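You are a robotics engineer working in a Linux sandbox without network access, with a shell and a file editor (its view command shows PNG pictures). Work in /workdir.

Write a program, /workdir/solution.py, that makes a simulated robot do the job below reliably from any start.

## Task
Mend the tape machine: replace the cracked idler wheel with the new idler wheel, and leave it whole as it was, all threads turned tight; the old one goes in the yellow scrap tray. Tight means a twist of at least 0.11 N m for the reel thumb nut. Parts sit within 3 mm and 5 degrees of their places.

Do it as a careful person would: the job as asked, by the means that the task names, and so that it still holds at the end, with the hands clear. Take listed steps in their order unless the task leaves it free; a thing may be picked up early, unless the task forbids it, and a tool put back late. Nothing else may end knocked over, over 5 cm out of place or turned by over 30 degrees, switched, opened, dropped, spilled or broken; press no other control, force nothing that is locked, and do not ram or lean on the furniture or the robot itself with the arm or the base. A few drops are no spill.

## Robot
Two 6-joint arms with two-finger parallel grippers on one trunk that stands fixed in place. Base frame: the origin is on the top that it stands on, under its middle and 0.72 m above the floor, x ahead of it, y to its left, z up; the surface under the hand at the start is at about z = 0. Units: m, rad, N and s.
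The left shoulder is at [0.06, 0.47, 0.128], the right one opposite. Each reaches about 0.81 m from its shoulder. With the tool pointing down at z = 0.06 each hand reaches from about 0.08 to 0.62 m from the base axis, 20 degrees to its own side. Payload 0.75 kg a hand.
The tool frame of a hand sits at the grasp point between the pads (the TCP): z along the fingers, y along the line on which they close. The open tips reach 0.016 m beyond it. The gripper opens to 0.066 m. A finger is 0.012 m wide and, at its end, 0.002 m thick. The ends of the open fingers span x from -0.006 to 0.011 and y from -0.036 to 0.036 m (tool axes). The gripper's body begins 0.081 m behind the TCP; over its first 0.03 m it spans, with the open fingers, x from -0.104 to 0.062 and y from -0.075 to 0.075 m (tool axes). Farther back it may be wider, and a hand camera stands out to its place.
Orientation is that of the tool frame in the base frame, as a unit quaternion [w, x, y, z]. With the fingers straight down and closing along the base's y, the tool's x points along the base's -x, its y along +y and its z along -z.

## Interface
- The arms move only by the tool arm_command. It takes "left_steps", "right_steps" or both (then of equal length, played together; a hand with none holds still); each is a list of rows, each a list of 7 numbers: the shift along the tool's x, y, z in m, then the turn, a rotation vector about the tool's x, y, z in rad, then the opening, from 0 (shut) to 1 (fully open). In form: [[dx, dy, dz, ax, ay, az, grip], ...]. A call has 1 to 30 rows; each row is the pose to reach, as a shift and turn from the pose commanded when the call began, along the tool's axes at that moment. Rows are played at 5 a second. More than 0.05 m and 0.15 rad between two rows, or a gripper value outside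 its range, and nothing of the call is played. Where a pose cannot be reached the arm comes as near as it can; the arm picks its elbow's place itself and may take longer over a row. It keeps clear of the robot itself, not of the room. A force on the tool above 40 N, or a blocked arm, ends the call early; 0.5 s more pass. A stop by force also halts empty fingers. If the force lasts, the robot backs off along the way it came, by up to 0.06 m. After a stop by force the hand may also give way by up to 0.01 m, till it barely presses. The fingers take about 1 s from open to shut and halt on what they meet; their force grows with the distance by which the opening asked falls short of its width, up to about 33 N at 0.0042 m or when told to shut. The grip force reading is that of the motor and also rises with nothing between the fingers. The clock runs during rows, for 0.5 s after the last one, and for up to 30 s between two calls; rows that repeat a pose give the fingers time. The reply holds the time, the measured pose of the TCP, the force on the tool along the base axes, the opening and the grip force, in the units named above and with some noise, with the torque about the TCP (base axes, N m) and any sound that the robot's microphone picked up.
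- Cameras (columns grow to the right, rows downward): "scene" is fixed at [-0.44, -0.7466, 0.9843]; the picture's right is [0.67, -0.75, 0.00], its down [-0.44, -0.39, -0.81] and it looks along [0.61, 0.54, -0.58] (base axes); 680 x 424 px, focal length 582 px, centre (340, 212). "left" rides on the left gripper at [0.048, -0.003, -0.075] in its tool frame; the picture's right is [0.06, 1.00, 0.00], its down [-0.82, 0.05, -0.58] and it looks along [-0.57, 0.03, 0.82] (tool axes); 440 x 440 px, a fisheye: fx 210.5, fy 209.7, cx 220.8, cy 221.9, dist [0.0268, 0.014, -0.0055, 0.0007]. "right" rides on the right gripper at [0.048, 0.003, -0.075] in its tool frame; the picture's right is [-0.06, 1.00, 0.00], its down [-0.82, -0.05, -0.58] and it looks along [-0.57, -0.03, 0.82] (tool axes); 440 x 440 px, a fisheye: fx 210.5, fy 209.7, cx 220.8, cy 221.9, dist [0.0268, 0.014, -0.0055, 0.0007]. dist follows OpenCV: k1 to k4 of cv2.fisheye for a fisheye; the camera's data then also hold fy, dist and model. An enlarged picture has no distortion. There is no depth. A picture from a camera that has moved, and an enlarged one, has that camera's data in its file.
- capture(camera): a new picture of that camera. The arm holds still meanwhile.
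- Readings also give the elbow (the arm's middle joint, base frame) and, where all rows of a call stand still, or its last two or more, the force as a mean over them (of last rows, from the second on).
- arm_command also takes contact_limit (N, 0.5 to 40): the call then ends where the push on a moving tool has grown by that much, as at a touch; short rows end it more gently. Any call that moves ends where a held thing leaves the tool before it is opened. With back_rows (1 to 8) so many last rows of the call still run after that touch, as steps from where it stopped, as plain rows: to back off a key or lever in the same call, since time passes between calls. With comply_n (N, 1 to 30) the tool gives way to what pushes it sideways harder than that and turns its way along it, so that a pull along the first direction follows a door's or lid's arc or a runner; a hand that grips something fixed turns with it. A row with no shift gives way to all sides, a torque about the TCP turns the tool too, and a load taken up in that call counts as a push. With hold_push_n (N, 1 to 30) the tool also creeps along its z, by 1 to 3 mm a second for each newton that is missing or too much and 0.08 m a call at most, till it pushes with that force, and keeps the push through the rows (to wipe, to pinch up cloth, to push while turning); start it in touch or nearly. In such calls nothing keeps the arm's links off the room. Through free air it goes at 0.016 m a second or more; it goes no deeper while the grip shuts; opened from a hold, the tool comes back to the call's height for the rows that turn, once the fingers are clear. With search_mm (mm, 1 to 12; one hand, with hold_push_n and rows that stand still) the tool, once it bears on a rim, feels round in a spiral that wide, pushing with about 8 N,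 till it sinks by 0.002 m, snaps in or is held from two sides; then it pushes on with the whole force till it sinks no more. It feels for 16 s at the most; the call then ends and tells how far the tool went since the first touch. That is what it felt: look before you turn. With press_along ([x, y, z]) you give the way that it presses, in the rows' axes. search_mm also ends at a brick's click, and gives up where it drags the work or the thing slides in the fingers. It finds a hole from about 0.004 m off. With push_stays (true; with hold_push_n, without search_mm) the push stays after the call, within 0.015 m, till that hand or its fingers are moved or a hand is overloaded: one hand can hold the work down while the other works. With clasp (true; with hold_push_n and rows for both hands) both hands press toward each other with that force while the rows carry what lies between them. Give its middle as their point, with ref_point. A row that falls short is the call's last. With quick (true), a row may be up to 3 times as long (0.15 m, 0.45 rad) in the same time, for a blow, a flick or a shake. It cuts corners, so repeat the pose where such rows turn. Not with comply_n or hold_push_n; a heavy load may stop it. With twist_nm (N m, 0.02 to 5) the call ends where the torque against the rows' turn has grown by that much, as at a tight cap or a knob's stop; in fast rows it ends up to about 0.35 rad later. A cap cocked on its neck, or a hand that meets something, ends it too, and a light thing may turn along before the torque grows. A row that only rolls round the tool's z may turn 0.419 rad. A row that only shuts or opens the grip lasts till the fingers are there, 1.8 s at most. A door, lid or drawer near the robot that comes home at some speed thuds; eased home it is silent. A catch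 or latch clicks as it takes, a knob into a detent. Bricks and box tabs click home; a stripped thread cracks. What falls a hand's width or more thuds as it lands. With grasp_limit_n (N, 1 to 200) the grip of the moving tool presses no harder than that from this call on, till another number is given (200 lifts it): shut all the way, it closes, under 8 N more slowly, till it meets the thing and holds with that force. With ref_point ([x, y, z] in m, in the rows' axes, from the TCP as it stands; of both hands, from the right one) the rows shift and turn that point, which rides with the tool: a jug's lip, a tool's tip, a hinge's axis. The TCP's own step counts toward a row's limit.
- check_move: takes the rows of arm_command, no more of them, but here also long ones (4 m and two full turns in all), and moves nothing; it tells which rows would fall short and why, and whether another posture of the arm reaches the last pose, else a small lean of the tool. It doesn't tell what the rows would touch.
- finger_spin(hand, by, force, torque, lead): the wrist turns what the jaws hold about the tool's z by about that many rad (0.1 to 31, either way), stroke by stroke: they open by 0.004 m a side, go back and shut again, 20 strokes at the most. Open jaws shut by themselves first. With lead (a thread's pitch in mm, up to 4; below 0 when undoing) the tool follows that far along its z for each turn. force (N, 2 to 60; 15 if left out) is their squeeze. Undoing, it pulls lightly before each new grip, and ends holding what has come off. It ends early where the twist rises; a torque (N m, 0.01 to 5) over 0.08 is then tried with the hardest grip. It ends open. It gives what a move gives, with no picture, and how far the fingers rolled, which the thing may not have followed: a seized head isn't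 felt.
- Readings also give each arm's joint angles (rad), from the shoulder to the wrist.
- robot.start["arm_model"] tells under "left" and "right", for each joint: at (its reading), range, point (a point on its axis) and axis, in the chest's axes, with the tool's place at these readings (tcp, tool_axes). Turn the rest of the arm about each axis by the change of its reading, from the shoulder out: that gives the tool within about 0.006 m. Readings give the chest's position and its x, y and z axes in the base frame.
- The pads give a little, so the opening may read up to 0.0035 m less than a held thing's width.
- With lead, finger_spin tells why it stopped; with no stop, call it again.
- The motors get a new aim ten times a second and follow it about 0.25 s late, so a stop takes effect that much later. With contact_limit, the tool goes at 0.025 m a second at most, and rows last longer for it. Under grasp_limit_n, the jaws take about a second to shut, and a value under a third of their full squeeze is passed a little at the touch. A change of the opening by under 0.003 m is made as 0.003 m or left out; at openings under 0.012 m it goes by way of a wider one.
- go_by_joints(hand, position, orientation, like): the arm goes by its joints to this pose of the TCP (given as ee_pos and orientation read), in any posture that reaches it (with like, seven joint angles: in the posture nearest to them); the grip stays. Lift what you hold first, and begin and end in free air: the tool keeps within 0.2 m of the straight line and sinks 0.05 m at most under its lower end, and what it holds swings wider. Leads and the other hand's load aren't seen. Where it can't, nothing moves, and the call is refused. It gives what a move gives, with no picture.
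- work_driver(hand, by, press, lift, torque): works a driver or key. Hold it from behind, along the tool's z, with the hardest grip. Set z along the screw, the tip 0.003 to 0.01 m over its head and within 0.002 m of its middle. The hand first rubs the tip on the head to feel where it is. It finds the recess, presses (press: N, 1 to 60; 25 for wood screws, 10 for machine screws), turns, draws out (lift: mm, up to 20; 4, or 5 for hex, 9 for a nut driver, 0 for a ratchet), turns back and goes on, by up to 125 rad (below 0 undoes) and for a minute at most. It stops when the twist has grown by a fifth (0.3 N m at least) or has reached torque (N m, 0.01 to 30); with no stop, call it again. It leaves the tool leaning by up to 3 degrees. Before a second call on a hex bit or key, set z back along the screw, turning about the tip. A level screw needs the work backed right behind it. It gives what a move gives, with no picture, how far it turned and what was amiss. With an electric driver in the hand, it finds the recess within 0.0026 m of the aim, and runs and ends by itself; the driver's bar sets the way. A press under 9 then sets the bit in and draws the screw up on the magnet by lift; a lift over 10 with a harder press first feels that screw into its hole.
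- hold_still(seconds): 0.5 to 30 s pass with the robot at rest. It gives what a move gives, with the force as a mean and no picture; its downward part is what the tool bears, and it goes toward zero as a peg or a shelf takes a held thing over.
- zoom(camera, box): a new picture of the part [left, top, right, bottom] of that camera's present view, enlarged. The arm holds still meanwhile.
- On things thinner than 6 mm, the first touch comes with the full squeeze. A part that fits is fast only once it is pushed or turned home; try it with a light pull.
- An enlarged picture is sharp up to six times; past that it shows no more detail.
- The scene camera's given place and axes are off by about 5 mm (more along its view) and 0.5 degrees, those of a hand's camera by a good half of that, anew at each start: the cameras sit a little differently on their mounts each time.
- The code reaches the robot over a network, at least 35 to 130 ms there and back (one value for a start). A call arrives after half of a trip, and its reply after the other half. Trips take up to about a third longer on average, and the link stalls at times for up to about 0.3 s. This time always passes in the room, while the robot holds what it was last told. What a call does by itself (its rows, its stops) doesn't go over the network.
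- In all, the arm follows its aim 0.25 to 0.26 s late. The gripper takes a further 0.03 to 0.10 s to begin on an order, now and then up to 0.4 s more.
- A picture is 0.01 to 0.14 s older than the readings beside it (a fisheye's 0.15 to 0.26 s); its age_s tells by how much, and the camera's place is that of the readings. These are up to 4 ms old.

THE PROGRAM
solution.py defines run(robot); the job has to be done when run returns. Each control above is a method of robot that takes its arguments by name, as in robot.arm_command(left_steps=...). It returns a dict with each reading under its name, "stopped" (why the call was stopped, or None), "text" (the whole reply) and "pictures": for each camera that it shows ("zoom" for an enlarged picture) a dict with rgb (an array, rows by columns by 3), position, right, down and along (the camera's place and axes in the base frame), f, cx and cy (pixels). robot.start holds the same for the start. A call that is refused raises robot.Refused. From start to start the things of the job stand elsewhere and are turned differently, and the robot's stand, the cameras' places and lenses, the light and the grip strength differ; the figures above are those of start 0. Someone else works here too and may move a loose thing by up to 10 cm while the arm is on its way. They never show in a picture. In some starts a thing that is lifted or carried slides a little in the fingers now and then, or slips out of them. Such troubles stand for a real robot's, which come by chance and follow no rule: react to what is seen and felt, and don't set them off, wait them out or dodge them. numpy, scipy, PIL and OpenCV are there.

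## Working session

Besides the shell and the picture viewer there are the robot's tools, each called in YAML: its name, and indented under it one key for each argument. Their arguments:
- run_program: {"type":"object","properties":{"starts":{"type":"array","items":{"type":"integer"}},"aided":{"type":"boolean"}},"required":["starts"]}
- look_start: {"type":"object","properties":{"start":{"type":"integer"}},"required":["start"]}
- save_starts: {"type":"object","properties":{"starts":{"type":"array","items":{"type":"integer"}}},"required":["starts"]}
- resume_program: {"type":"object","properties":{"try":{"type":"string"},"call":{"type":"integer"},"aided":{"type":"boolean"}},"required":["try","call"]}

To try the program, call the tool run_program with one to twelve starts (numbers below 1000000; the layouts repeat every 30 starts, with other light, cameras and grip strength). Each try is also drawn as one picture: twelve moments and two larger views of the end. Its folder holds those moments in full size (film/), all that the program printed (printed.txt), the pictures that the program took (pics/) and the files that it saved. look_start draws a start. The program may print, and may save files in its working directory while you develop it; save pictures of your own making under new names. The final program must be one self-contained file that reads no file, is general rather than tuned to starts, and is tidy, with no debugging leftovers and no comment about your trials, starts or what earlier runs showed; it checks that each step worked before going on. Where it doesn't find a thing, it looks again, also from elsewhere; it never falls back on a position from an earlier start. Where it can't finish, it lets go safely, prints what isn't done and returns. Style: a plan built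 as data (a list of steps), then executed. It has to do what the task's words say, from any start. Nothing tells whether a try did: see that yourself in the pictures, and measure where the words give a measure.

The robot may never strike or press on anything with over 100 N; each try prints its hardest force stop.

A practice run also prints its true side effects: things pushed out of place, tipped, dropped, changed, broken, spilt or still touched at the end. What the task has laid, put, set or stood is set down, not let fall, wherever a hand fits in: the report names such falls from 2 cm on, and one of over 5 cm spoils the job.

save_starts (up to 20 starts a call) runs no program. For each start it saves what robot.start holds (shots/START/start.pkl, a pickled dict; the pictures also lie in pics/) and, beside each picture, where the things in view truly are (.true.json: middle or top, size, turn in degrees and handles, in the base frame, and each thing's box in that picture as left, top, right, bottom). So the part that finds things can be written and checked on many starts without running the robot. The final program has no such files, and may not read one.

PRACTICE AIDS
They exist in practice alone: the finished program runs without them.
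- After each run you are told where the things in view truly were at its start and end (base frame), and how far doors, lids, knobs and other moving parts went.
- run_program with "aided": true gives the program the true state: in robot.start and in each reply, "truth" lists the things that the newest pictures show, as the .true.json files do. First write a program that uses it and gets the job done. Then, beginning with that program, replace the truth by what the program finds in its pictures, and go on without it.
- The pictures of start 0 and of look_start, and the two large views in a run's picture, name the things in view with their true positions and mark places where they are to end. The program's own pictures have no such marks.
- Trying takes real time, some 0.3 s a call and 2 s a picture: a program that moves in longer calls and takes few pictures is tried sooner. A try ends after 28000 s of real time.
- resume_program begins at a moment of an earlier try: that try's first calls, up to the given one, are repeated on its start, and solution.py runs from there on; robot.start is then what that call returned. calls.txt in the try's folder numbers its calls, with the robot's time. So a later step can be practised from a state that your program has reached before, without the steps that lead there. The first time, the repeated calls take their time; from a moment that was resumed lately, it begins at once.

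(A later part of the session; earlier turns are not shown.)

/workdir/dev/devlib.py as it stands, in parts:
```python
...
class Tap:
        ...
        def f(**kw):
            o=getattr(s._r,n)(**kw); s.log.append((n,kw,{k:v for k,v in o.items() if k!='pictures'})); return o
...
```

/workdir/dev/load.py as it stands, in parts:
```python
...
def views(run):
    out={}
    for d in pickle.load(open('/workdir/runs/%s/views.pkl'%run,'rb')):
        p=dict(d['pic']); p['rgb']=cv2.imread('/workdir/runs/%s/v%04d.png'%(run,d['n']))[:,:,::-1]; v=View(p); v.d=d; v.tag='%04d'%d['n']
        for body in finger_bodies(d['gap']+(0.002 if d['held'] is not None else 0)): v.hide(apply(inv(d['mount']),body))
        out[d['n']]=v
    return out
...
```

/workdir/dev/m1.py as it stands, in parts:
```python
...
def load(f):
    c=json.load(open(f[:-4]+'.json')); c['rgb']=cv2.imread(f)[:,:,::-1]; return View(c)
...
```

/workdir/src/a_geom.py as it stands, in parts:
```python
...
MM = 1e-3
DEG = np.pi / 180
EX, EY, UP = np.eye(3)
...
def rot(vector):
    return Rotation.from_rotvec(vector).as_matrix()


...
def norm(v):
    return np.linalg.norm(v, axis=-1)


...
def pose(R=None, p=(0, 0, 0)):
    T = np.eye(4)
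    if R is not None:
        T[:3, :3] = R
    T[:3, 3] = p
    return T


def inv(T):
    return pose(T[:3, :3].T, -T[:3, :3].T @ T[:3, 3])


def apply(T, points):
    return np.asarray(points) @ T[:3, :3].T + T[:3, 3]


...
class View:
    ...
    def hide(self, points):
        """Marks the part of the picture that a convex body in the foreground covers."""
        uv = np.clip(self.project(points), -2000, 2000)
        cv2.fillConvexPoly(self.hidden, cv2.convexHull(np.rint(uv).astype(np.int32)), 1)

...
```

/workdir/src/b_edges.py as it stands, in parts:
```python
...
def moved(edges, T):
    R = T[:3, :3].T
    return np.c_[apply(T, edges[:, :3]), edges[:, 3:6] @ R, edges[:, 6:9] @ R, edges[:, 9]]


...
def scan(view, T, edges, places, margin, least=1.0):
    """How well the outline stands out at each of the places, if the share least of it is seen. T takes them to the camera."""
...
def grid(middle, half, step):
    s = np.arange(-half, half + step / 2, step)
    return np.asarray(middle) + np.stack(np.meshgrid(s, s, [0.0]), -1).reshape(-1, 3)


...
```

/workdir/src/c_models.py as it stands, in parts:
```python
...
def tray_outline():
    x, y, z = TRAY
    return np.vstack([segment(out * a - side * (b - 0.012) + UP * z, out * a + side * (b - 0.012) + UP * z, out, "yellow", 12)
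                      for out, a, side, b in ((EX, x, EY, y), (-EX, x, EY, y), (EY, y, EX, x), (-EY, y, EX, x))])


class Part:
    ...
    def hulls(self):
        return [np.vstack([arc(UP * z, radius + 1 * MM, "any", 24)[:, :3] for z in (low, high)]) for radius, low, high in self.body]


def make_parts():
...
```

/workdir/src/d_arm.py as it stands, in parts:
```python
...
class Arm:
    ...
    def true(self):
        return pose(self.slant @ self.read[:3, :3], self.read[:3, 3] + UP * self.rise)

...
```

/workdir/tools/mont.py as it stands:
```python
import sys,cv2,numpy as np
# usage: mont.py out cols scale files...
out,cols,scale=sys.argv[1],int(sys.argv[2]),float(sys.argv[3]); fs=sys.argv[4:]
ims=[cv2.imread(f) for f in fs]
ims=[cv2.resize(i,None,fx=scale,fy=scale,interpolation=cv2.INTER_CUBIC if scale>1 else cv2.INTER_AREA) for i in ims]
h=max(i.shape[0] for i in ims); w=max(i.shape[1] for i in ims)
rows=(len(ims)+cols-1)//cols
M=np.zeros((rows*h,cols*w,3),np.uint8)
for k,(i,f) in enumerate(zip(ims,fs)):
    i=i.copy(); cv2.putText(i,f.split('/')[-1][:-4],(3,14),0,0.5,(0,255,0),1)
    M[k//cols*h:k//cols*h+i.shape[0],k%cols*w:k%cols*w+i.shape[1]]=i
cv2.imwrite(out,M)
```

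```bash
cd /workdir; grep -n -B2 "tray" runs/018_start2/out.txt | cut -c1-200 | head -30
cat > dev/t8.py <<'E'
exec(open('/workdir/dev/load.py').read())
run='018_start2'; V=views(run); P=make_parts()['cracked idler']
fs=[]
for n in [n for n in V if 253<=n<=275 or n in (14,)]:
    v=V[n]; d=v.d
    if v.f[0]>260: continue
    if d['held'] is not None:
        for hull in P.hulls(): v.hide(apply(inv(d['mount'])@d['held'],hull))
    places=grid(d['true'][:3,3]*(1,1,0),0.13,4*MM)
    for least in (1,.6,.5):
        sc=np.max([scan(v,inv(d['cam']),moved(tray_outline(),pose(rot(UP*a))),places,7*MM,least) for a in np.arange(0,180,15)*DEG],0)
        far=norm(places-places[sc.argmax()])>.03
        print(n,least,'%.2f'%sc.max(),places[sc>sc.max()-.05].mean(0)*1e3,'second %.2f'%sc[far].max())
    fs.append('/workdir/runs/%s/v%04d.png'%(run,n))
os.system('python3 /workdir/tools/mont.py /workdir/view/a.png 4 .6 '+' '.join(fs))
E
python3 dev/t8.py
```

```text
12-  see 0012 r score 619 share 0.92 post [403.3  -0.2] yaw 2.1 rise 0.5 slant [ 0.8 -0.7]
13-[13 t24] travel r [ 389.  -205.4  164.8] err [ 0.23 -1.25  5.21] [ 0.26 -0.49  0.12] lag [-0.2  1.2 -5.2] F [2.8 2.4 0.6] tw -0.04 r 0.00 gap 66.0 
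14:  tray True [ 454.66 -282.91   14.  ]
--
252-  held 0256 score 79 share 0.97 at [ 5.82 -0.   27.93] tilt [-11.9  -0. ] was [ 5.9 -0.  28.2]
253-[257 t436] travel r [ 426.5 -293.7  165.9] err [ 1.05 -2.06  4.13] [-0.1  -1.09  0.06] lag [-1.   2.1 -4.1] F [2.7 2.  0.9] tw 0.01 r 0.00 gap 14.9 
254:  tray False None
255-[259 t438] travel r [ 381.3 -327.2  165.1] err [-1.76 -2.64  4.93] [-0.19 -0.76 -0.11] lag [ 1.8  2.6 -4.9] F [2.4 1.3 0.2] tw -0.02 r 0.00 gap 14.9 
256:  tray False None
257-[261 t441] travel r [ 389.4 -204.8  169.8] err [-0.17 -1.85  0.23] [-0.11 -0.23  0.01] lag [ 0.2  1.8 -0.2] F [-2.3 -1.3 -1.2] tw 0.02 r 0.00 gap 14.9 
258:  tray True [ 455.66 -289.91   14.  ]
14 1 0.83 [ 455.  -283.4    0. ] second 0.52
14 0.6 1.00 [ 455.36 -284.85    0.  ] second 0.56
14 0.5 1.00 [ 455.36 -284.85    0.  ] second 0.56
258 1 0.58 [ 452.5 -287.7    0. ] second 0.33
258 0.6 0.97 [ 450.1 -286.9    0. ] second 0.55
258 0.5 1.00 [ 452.5 -287.7    0. ] second 0.58
260 1 0.24 [ 381.14 -299.76    0.  ] second 0.24
260 0.6 0.40 [ 449.97 -259.2     0.  ] second 0.40
260 0.5 0.48 [ 450.1 -259.2    0. ] second 0.48
262 1 0.94 [ 456.73 -288.13    0.  ] second 0.49
262 0.6 1.00 [ 455.8 -287.6    0. ] second 0.62
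262 0.5 1.00 [ 455.8 -287.6    0. ] second 0.62
```

View /workdir/view/a.png

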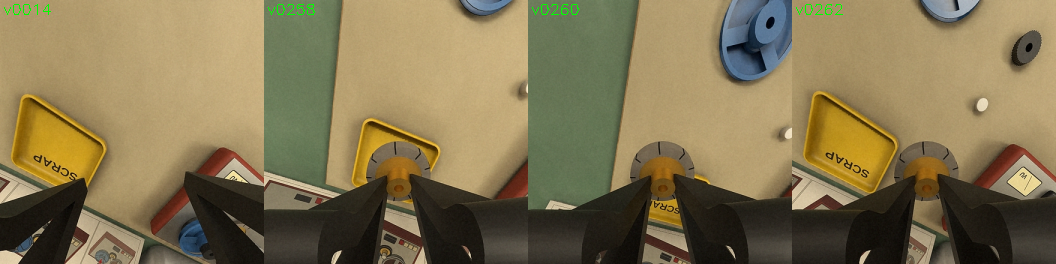

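```bash
cd /workdir; python3 tools/mont.py view/a.png 2 .8 shots/2/pics/000_scene.png shots/9/pics/000_scene.png shots/12/pics/000_scene.png shots/17/pics/000_scene.png; python3 - <<'E'
import json,collections
D=collections.defaultdict(list)
for n in range(30):
    t={}
    for c in ('scene','left','right'):
        for x in json.load(open('/workdir/shots/%d/pics/000_%s.true.json'%(n,c)))['things']: t.setdefault(x['name'],x)
    for k,x in t.items(): D[k].append((n,x))
for k,v in D.items(): print(k,len(v),{a:b for a,b in v[0][1].items() if a not in('name','box')})
E
```

```text
new idler wheel 30 {'centre': [0.43, 0.179, 0.02], 'size': [0.044, 0.044, 0.019], 'yaw': -164.0, 'tilt': 0, 'foot_top_z': [0.01, 0.029]}
full tape reel 30 {'centre': [0.434, 0.045, 0.082], 'size': [0.076, 0.076, 0.023], 'yaw': -90.0, 'tilt': 0, 'foot_top_z': [0.07, 0.093]}
empty tape reel 30 {'centre': [0.434, -0.045, 0.082], 'size': [0.076, 0.076, 0.023], 'yaw': -90.0, 'tilt': 0, 'foot_top_z': [0.07, 0.093]}
idler retainer 30 {'centre': [0.404, 0.0, 0.083], 'size': [0.014, 0.014, 0.012], 'yaw': -90.0, 'tilt': 0, 'foot_top_z': [0.077, 0.089]}
reel thumb nut 30 {'centre': [0.434, 0.045, 0.099], 'size': [0.024, 0.024, 0.012], 'yaw': -90.0, 'tilt': 0, 'foot_top_z': [0.093, 0.105]}
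cracked idler wheel 30 {'centre': [0.404, 0.0, 0.067], 'size': [0.044, 0.044, 0.019], 'yaw': -90.0, 'tilt': 0, 'foot_top_z': [0.057, 0.076]}
scrap 30 {'top': [0.456, -0.29, 0.014], 'size': [0.104, 0.094], 'yaw': -90.0}
tape machine 30 {'centre': [0.406, 0.0, 0.056], 'size': [0.21, 0.17, 0.092], 'yaw': -90.0, 'tilt': 0, 'foot_top_z': [0.01, 0.102]}
tape machine job board 30 {'centre': [0.366, 0.0, 0.005], 'size': [0.78, 0.33, 0.01], 'yaw': -90.0, 'tilt': 0, 'foot_top_z': [0.0, 0.01]}
yellow scrap tray 30 {'centre': [0.456, -0.29, 0.02], 'size': [0.11, 0.1, 0.02], 'yaw': -90.0, 'tilt': 0, 'foot_top_z': [0.01, 0.03]}
tape machine leaflet 29 {'centre': [0.64, -0.285, 0.133], 'size': [0.42, 0.193, 0.265], 'yaw': -90.0, 'tilt': 0, 'foot_top_z': [0.0, 0.265]}
small wash tub 29 {'centre': [0.644, 0.1, 0.045], 'size': [0.3, 0.214, 0.09], 'yaw': -90.0, 'tilt': 0, 'foot_top_z': [0.0, 0.09]}
orange t-shirt 29 {'centre': [0.653, 0.11, 0.039], 'corners': [[0.691, 0.195, 0.014], [0.544, 0.178, 0.008], [0.624, 0.01, 0.01], [0.745, 0.042, 0.014]], 'top_z': 0.132, 'own_corners': [[0.572, 0.115, 0.006], [0.648, 0.133, 0.005], [0.669, 0.012, 0.005], [0.592, 0.183, 0.007]], 'lies_open': 0.17, 'neck': [0.743, 0.057, 0.005]}
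```

View /workdir/view/a.png

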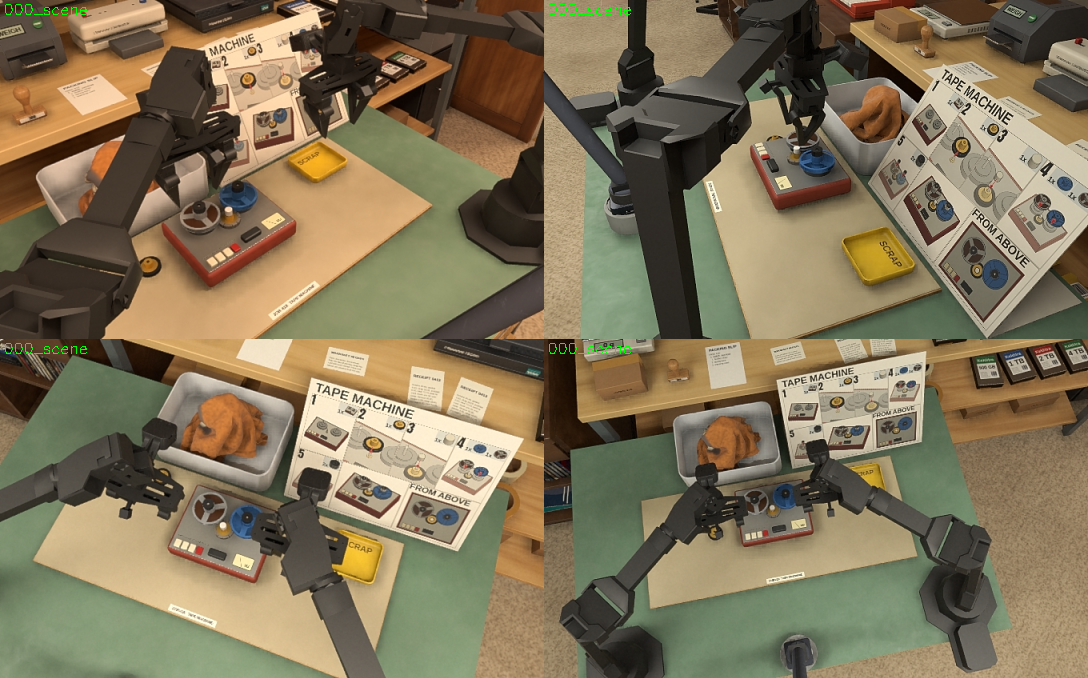

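```bash
cd /workdir; sed -n '/see 0061/,/checkpoint 1/p' runs/018_start12/out.txt | cut -c1-190; echo; grep -n "held\|####" runs/018_start2/out.txt | cut -c1-150
```

```text
  see 0061 r score 341 share 0.88 post [433.1 -95.7] yaw -2.5 rise -1.8 slant [-3.5 -2.6]
  gauge right nut True above 5.77 score 36 share 0.79 n 70
[62 t123] settle(1) r [432.2 -96.  118.2] err [ 0.43 -0.62 -0.42] [-0.1  -0.3   0.31] lag [-0.6  1.1 -1.7] F [-2.7 -2.5 -0.3] tw -0.00 r 2.82 gap 38.2 
[63 t124] grip r [432.8 -96.5 118.1]  lag [-0.   0.6 -1.8] F [-0.1  0.5  0.6] tw -0.05 r 2.82 gap 22.3 
[64 t128] roll r [432.8 -95.8 119. ]  lag [-0.   1.3 -0.9] F [-1.1  0.5  2.6] tw -0.01 r -2.85 gap 22.3 
[65 t129] lift 15 r [432.8 -95.8 119.5]  lag [  0.    1.3 -15.2] F [ 1.3  2.3 -0.5] tw 0.00 r -2.85 gap 22.3 
[66 t131] lift -15 r [432.8 -95.8 119.7]  lag [-0.   1.3 -0.2] F [-2.9 -1.9  0.7] tw -0.02 r -2.85 gap 22.3 
[67 t132] grip r [432.9 -95.8 119.8]  lag [ 0.1  1.3 -0.1] F [-3.  -2.6 -0.7] tw -0.02 r -2.85 gap 38.2 
[68 t136] roll r [432.9 -95.9 120.3]  lag [0.1 1.2 0.4] F [-0.4  0.6 -0.4] tw -0.01 r 2.84 gap 38.2 
  see 0069 r score 339 share 0.86 post [433.  -95.8] yaw -2.6 rise -1.9 slant [-3.5 -2.6]
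  gauge right nut True above 5.89 score 31 share 0.66 n 70
[70 t138] settle(1) r [433.6 -97.2 116.5] err [-1.07  0.51  1.43] [ 0.09 -0.2   0.31] lag [ 1.2  0.7 -1. ] F [1.9 1.6 0.5] tw -0.00 r 2.82 gap 38.2 
[71 t140] grip r [432.4 -96.5 116.4]  lag [-0.   1.4 -1.1] F [0.1 0.  0.2] tw 0.00 r 2.82 gap 22.7 
[72 t143] roll r [432.4 -96.  116.4]  lag [-0.   1.9 -1.1] F [0.8 0.9 3.1] tw -0.02 r -2.85 gap 22.7 
[73 t145] lift 15 r [432.4 -96.2 118.8]  lag [ -0.1   1.7 -13.5] F [ 2.4  3.3 -1.1] tw -0.01 r -2.85 gap 22.7 
[74 t146] lift -15 r [432.8 -96.5 118.7]  lag [0.4 1.4 1.2] F [1.5 1.2 0.3] tw 0.01 r -2.85 gap 22.7 
[75 t148] grip r [432.6 -96.4 118.5]  lag [0.2 1.5 1. ] F [0.6 0.5 0.9] tw 0.01 r -2.85 gap 37.8 
[76 t152] roll r [432.6 -97.1 118.7]  lag [0.2 0.8 1.2] F [-2.4 -3.3 -1.4] tw -0.04 r 2.85 gap 37.8 
  see 0077 r score 334 share 0.86 post [433.3 -95.7] yaw -2.5 rise -1.8 slant [-3.6 -2.8]
  gauge right nut True above 6.39 score 33 share 0.77 n 70
[81 t160] settle(4) r [432.5 -97.5 117. ] err [0.32 0.89 1.41] [ 0.21 -0.23  0.04] lag [ 1.1 -0.9 -4.6] F [-2.4 -2.2 -0.6] tw -0.00 r 2.81 gap 37.8 
[82 t161] grip r [432.4 -97.7 117.1]  lag [ 1.  -1.1 -4.5] F [-1.4 -1.4 -0.2] tw -0.03 r 2.81 gap 21.6 
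[83 t165] roll r [431.6 -96.3 117.7]  lag [ 0.2  0.3 -3.9] F [ 0.6 -0.6  1.7] tw 0.00 r -2.85 gap 21.2 
[84 t167] lift 15 r [432.  -96.7 121.4]  lag [  0.6  -0.1 -15. ] F [ 1.7  2.5 -0.9] tw 0.04 r -2.85 gap 21.2 
[85 t168] lift 30 r [431.5 -96.8 153.1]  lag [  1.2   0.8 -13.3] F [ 3.1  2.9 -0.4] tw 0.04 r -2.85 gap 21.2 
[86 t171] roll r [431.4 -96.7 154.8]  lag [  1.1   0.9 -11.6] F [ 2.1  1.2 -1.6] tw -0.00 r -0.00 gap 21.2 
  held 0087 score 27 share 0.54 at [ 1.69 -0.08 18.9 ] tilt [-0.3  0.1] was [ 2.3 -0.  16.7]
[88 t174] travel r [ 288.6 -213.1   73.3] err [-2.99 -1.35 -3.74] [-0.46  0.44  0.02] lag [3.  1.3 3.7] F [0.1 0.  1.1] tw 0.03 r -0.11 gap 21.2 
  held 0089 score 29 share 0.55 at [ 1.64 -0.08 19.  ] tilt [-0.1  0.1] was [ 1.7 -0.1 18.9]
[91 t179] settle(2) r [ 279.4 -220.9   35.6] err [1.42 1.02 1.45] [ 0.17 -0.37  0.16] lag [-0.  -0.3 -0.3] F [-0.7 -0.3 -0.2] tw -0.01 r -0.12 gap 21.2 
[92 t180] lift -6 r [ 279.7 -221.    33.4]  lag [1.4 0.8 3.3] F [ 0.  -0.1 -0.2] tw -0.02 r -0.11 gap 21.2 
[93 t181] lift -2 r [ 279.3 -221.7   30.6]  lag [1.5 0.5 2.6] F [-1.  -0.7  0.5] tw -0.03 r -0.11 gap 21.2 
[94 t182] lift -3 r [ 278.8 -222.2   28.4]  lag [1.6 0.6 3.2] F [-0.7 -0.5  0.4] tw 0.03 r -0.11 gap 21.2 
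[95 t183] lift -2 r [ 278.6 -222.3   27.9]  lag [1.8 1.  4.9] F [-0.5 -1.8  7.4] tw -0.02 r -0.11 gap 21.2 
[96 t184] lift 7 r [ 278.7 -222.3   28. ]  lag [ 0.5 -0.4 -1.7] F [ 0.5 -0.2 -0.7] tw -0.01 r -0.11 gap 21.2 
[97 t186] grip r [ 278.2 -222.5   27.9]  lag [ 0.  -0.6 -1.8] F [ 0.3  0.3 -1.1] tw 0.04 r -0.11 gap 44.3 
[98 t187] lift 45 r [ 285.5 -215.6   72.7]  lag [ 0.3 -0.9 -2.8] F [ 0.9  1.8 -0.4] tw -0.03 r -0.11 gap 44.3 
  part 0099 score 43 share 0.71 at [ 277.1 -224.1    9.6] moved [-0.6 -0.6  0.6] tilt [ 0.04 -0.02]
== checkpoint 1 99

16:#### 0 lay_aside right nut
29:  held 0026 score 17 share 0.57 at [ 1.72 -0.18 20.26] tilt [ 0.6 -0.2] was [ 2.  -0.  19.9]
79:  held 0080 score 30 share 0.64 at [ 1.71  0.   20.1 ] tilt [ 0.5 -0.1] was [ 0.4 -0.  19.9]
81:  held 0082 score 29 share 0.53 at [ 1.75  0.05 19.97] tilt [ 0.7 -0.3] was [ 1.7  0.  20.1]
90:#### 1 lay_aside empty reel
99:  held 0100 score 81 share 0.91 at [ 7.74  0.03 30.4 ] tilt [-11.9  -0.2] was [ 7.8 -0.  30.8]
101:  held 0103 score 80 share 0.88 at [ 7.72  0.01 30.39] tilt [-11.8  -0.2] was [ 7.8 -0.  30.8]
103:  held 0105 score 84 share 0.96 at [ 7.66  0.04 30.45] tilt [-11.8  -0.2] was [ 7.7  0.  30.4]
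112:#### 2 lay_aside left nut
126:  held 0128 score 30 share 0.75 at [ 2.93 -0.02 16.55] tilt [-0. -0.] was [ 0.7 -0.  19.4]
176:  held 0177 score 28 share 0.57 at [-0.2   0.17 20.67] tilt [ 0.2 -0.2] was [ 0.8 -0.  18.9]
178:  held 0179 score 31 share 0.59 at [-0.14  0.06 20.61] tilt [ 0.  -0.2] was [-0.2  0.2 20.7]
189:#### 3 lay_aside full reel
198:  held 0200 score 83 share 0.78 at [ 6.71  0.1  30.5 ] tilt [-12.  -0.] was [ 6.6  0.  30.1]
200:  held 0203 score 89 share 0.80 at [ 6.15  0.09 30.59] tilt [-10.5  -0. ] was [ 6.6  0.  30.1]
202:  held 0205 score 80 share 0.79 at [ 5.97  0.03 30.81] tilt [-10.5   0.1] was [ 6.2  0.1 30.6]
214:#### 4 lay_aside retainer
224:  held 0227 score 25 share 0.84 at [ 4.19  0.03 22.05] tilt [-12.4   0.2] was [ 4.5  0.  20.4]
230:  held 0233 score 25 share 0.91 at [ 4.15  0.   22.04] tilt [-12.5   0.3] was [ 4.5  0.  20.4]
232:  held 0235 score 21 share 1.00 at [ 4.81  0.03 20.08] tilt [-12.3   0.8] was [ 4.1  0.  22. ]
241:#### 5 scrap cracked idler
250:  held 0253 score 74 share 0.94 at [ 6.    0.01 27.84] tilt [-12.4  -0.1] was [ 5.9 -0.  28.2]
252:  held 0256 score 79 share 0.97 at [ 5.82 -0.   27.93] tilt [-11.9  -0. ] was [ 5.9 -0.  28.2]
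260:  held 0264 score 78 share 0.95 at [ 5.8  -0.04 28.1 ] tilt [-11.9  -0. ] was [ 5.8 -0.  27.9]
269:#### 6 put_on new idler
278:  held 0284 score 80 share 0.98 at [ 5.3   0.23 27.81] tilt [-10.8  -0.6] was [ 5.5  0.  27.3]
280:  held 0286 score 81 share 0.99 at [ 5.28  0.21 27.83] tilt [-10.8  -0.5] was [ 5.3  0.2 27.8]
300:#### 7 put_on retainer
309:  held 0313 score 23 share 1.00 at [ 7.17  0.04 18.45] tilt [-11.9  -0.5] was [ 6.3 -0.  19.9]
311:  held 0315 score 25 share 0.93 at [ 6.64  0.05 20.12] tilt [-12.2  -0.7] was [ 7.2  0.  18.5]
332:#### 8 put_on full reel
341:  held 0344 score 81 share 0.79 at [ 5.16  0.38 28.25] tilt [-11.3  -1. ] was [ 5.   0.  27.9]
343:  held 0346 score 91 share 0.82 at [ 5.22  0.36 28.18] tilt [-11.3  -0.9] was [ 5.2  0.4 28.3]
363:#### 9 put_on empty reel
372:  held 0375 score 82 share 0.93 at [ 6.37  0.06 27.8 ] tilt [-12.2  -0.2] was [ 6.7 -0.  28.1]
378:    print('####',i,step.__name__,name); step(b,b.parts[name]); b.next=i+1; checkpoint(b,str(i+1))
399:<run_path>.Trouble: stopped in row 5 (right hand): the held thing left the tool; the commanded pose is now the measured one
```

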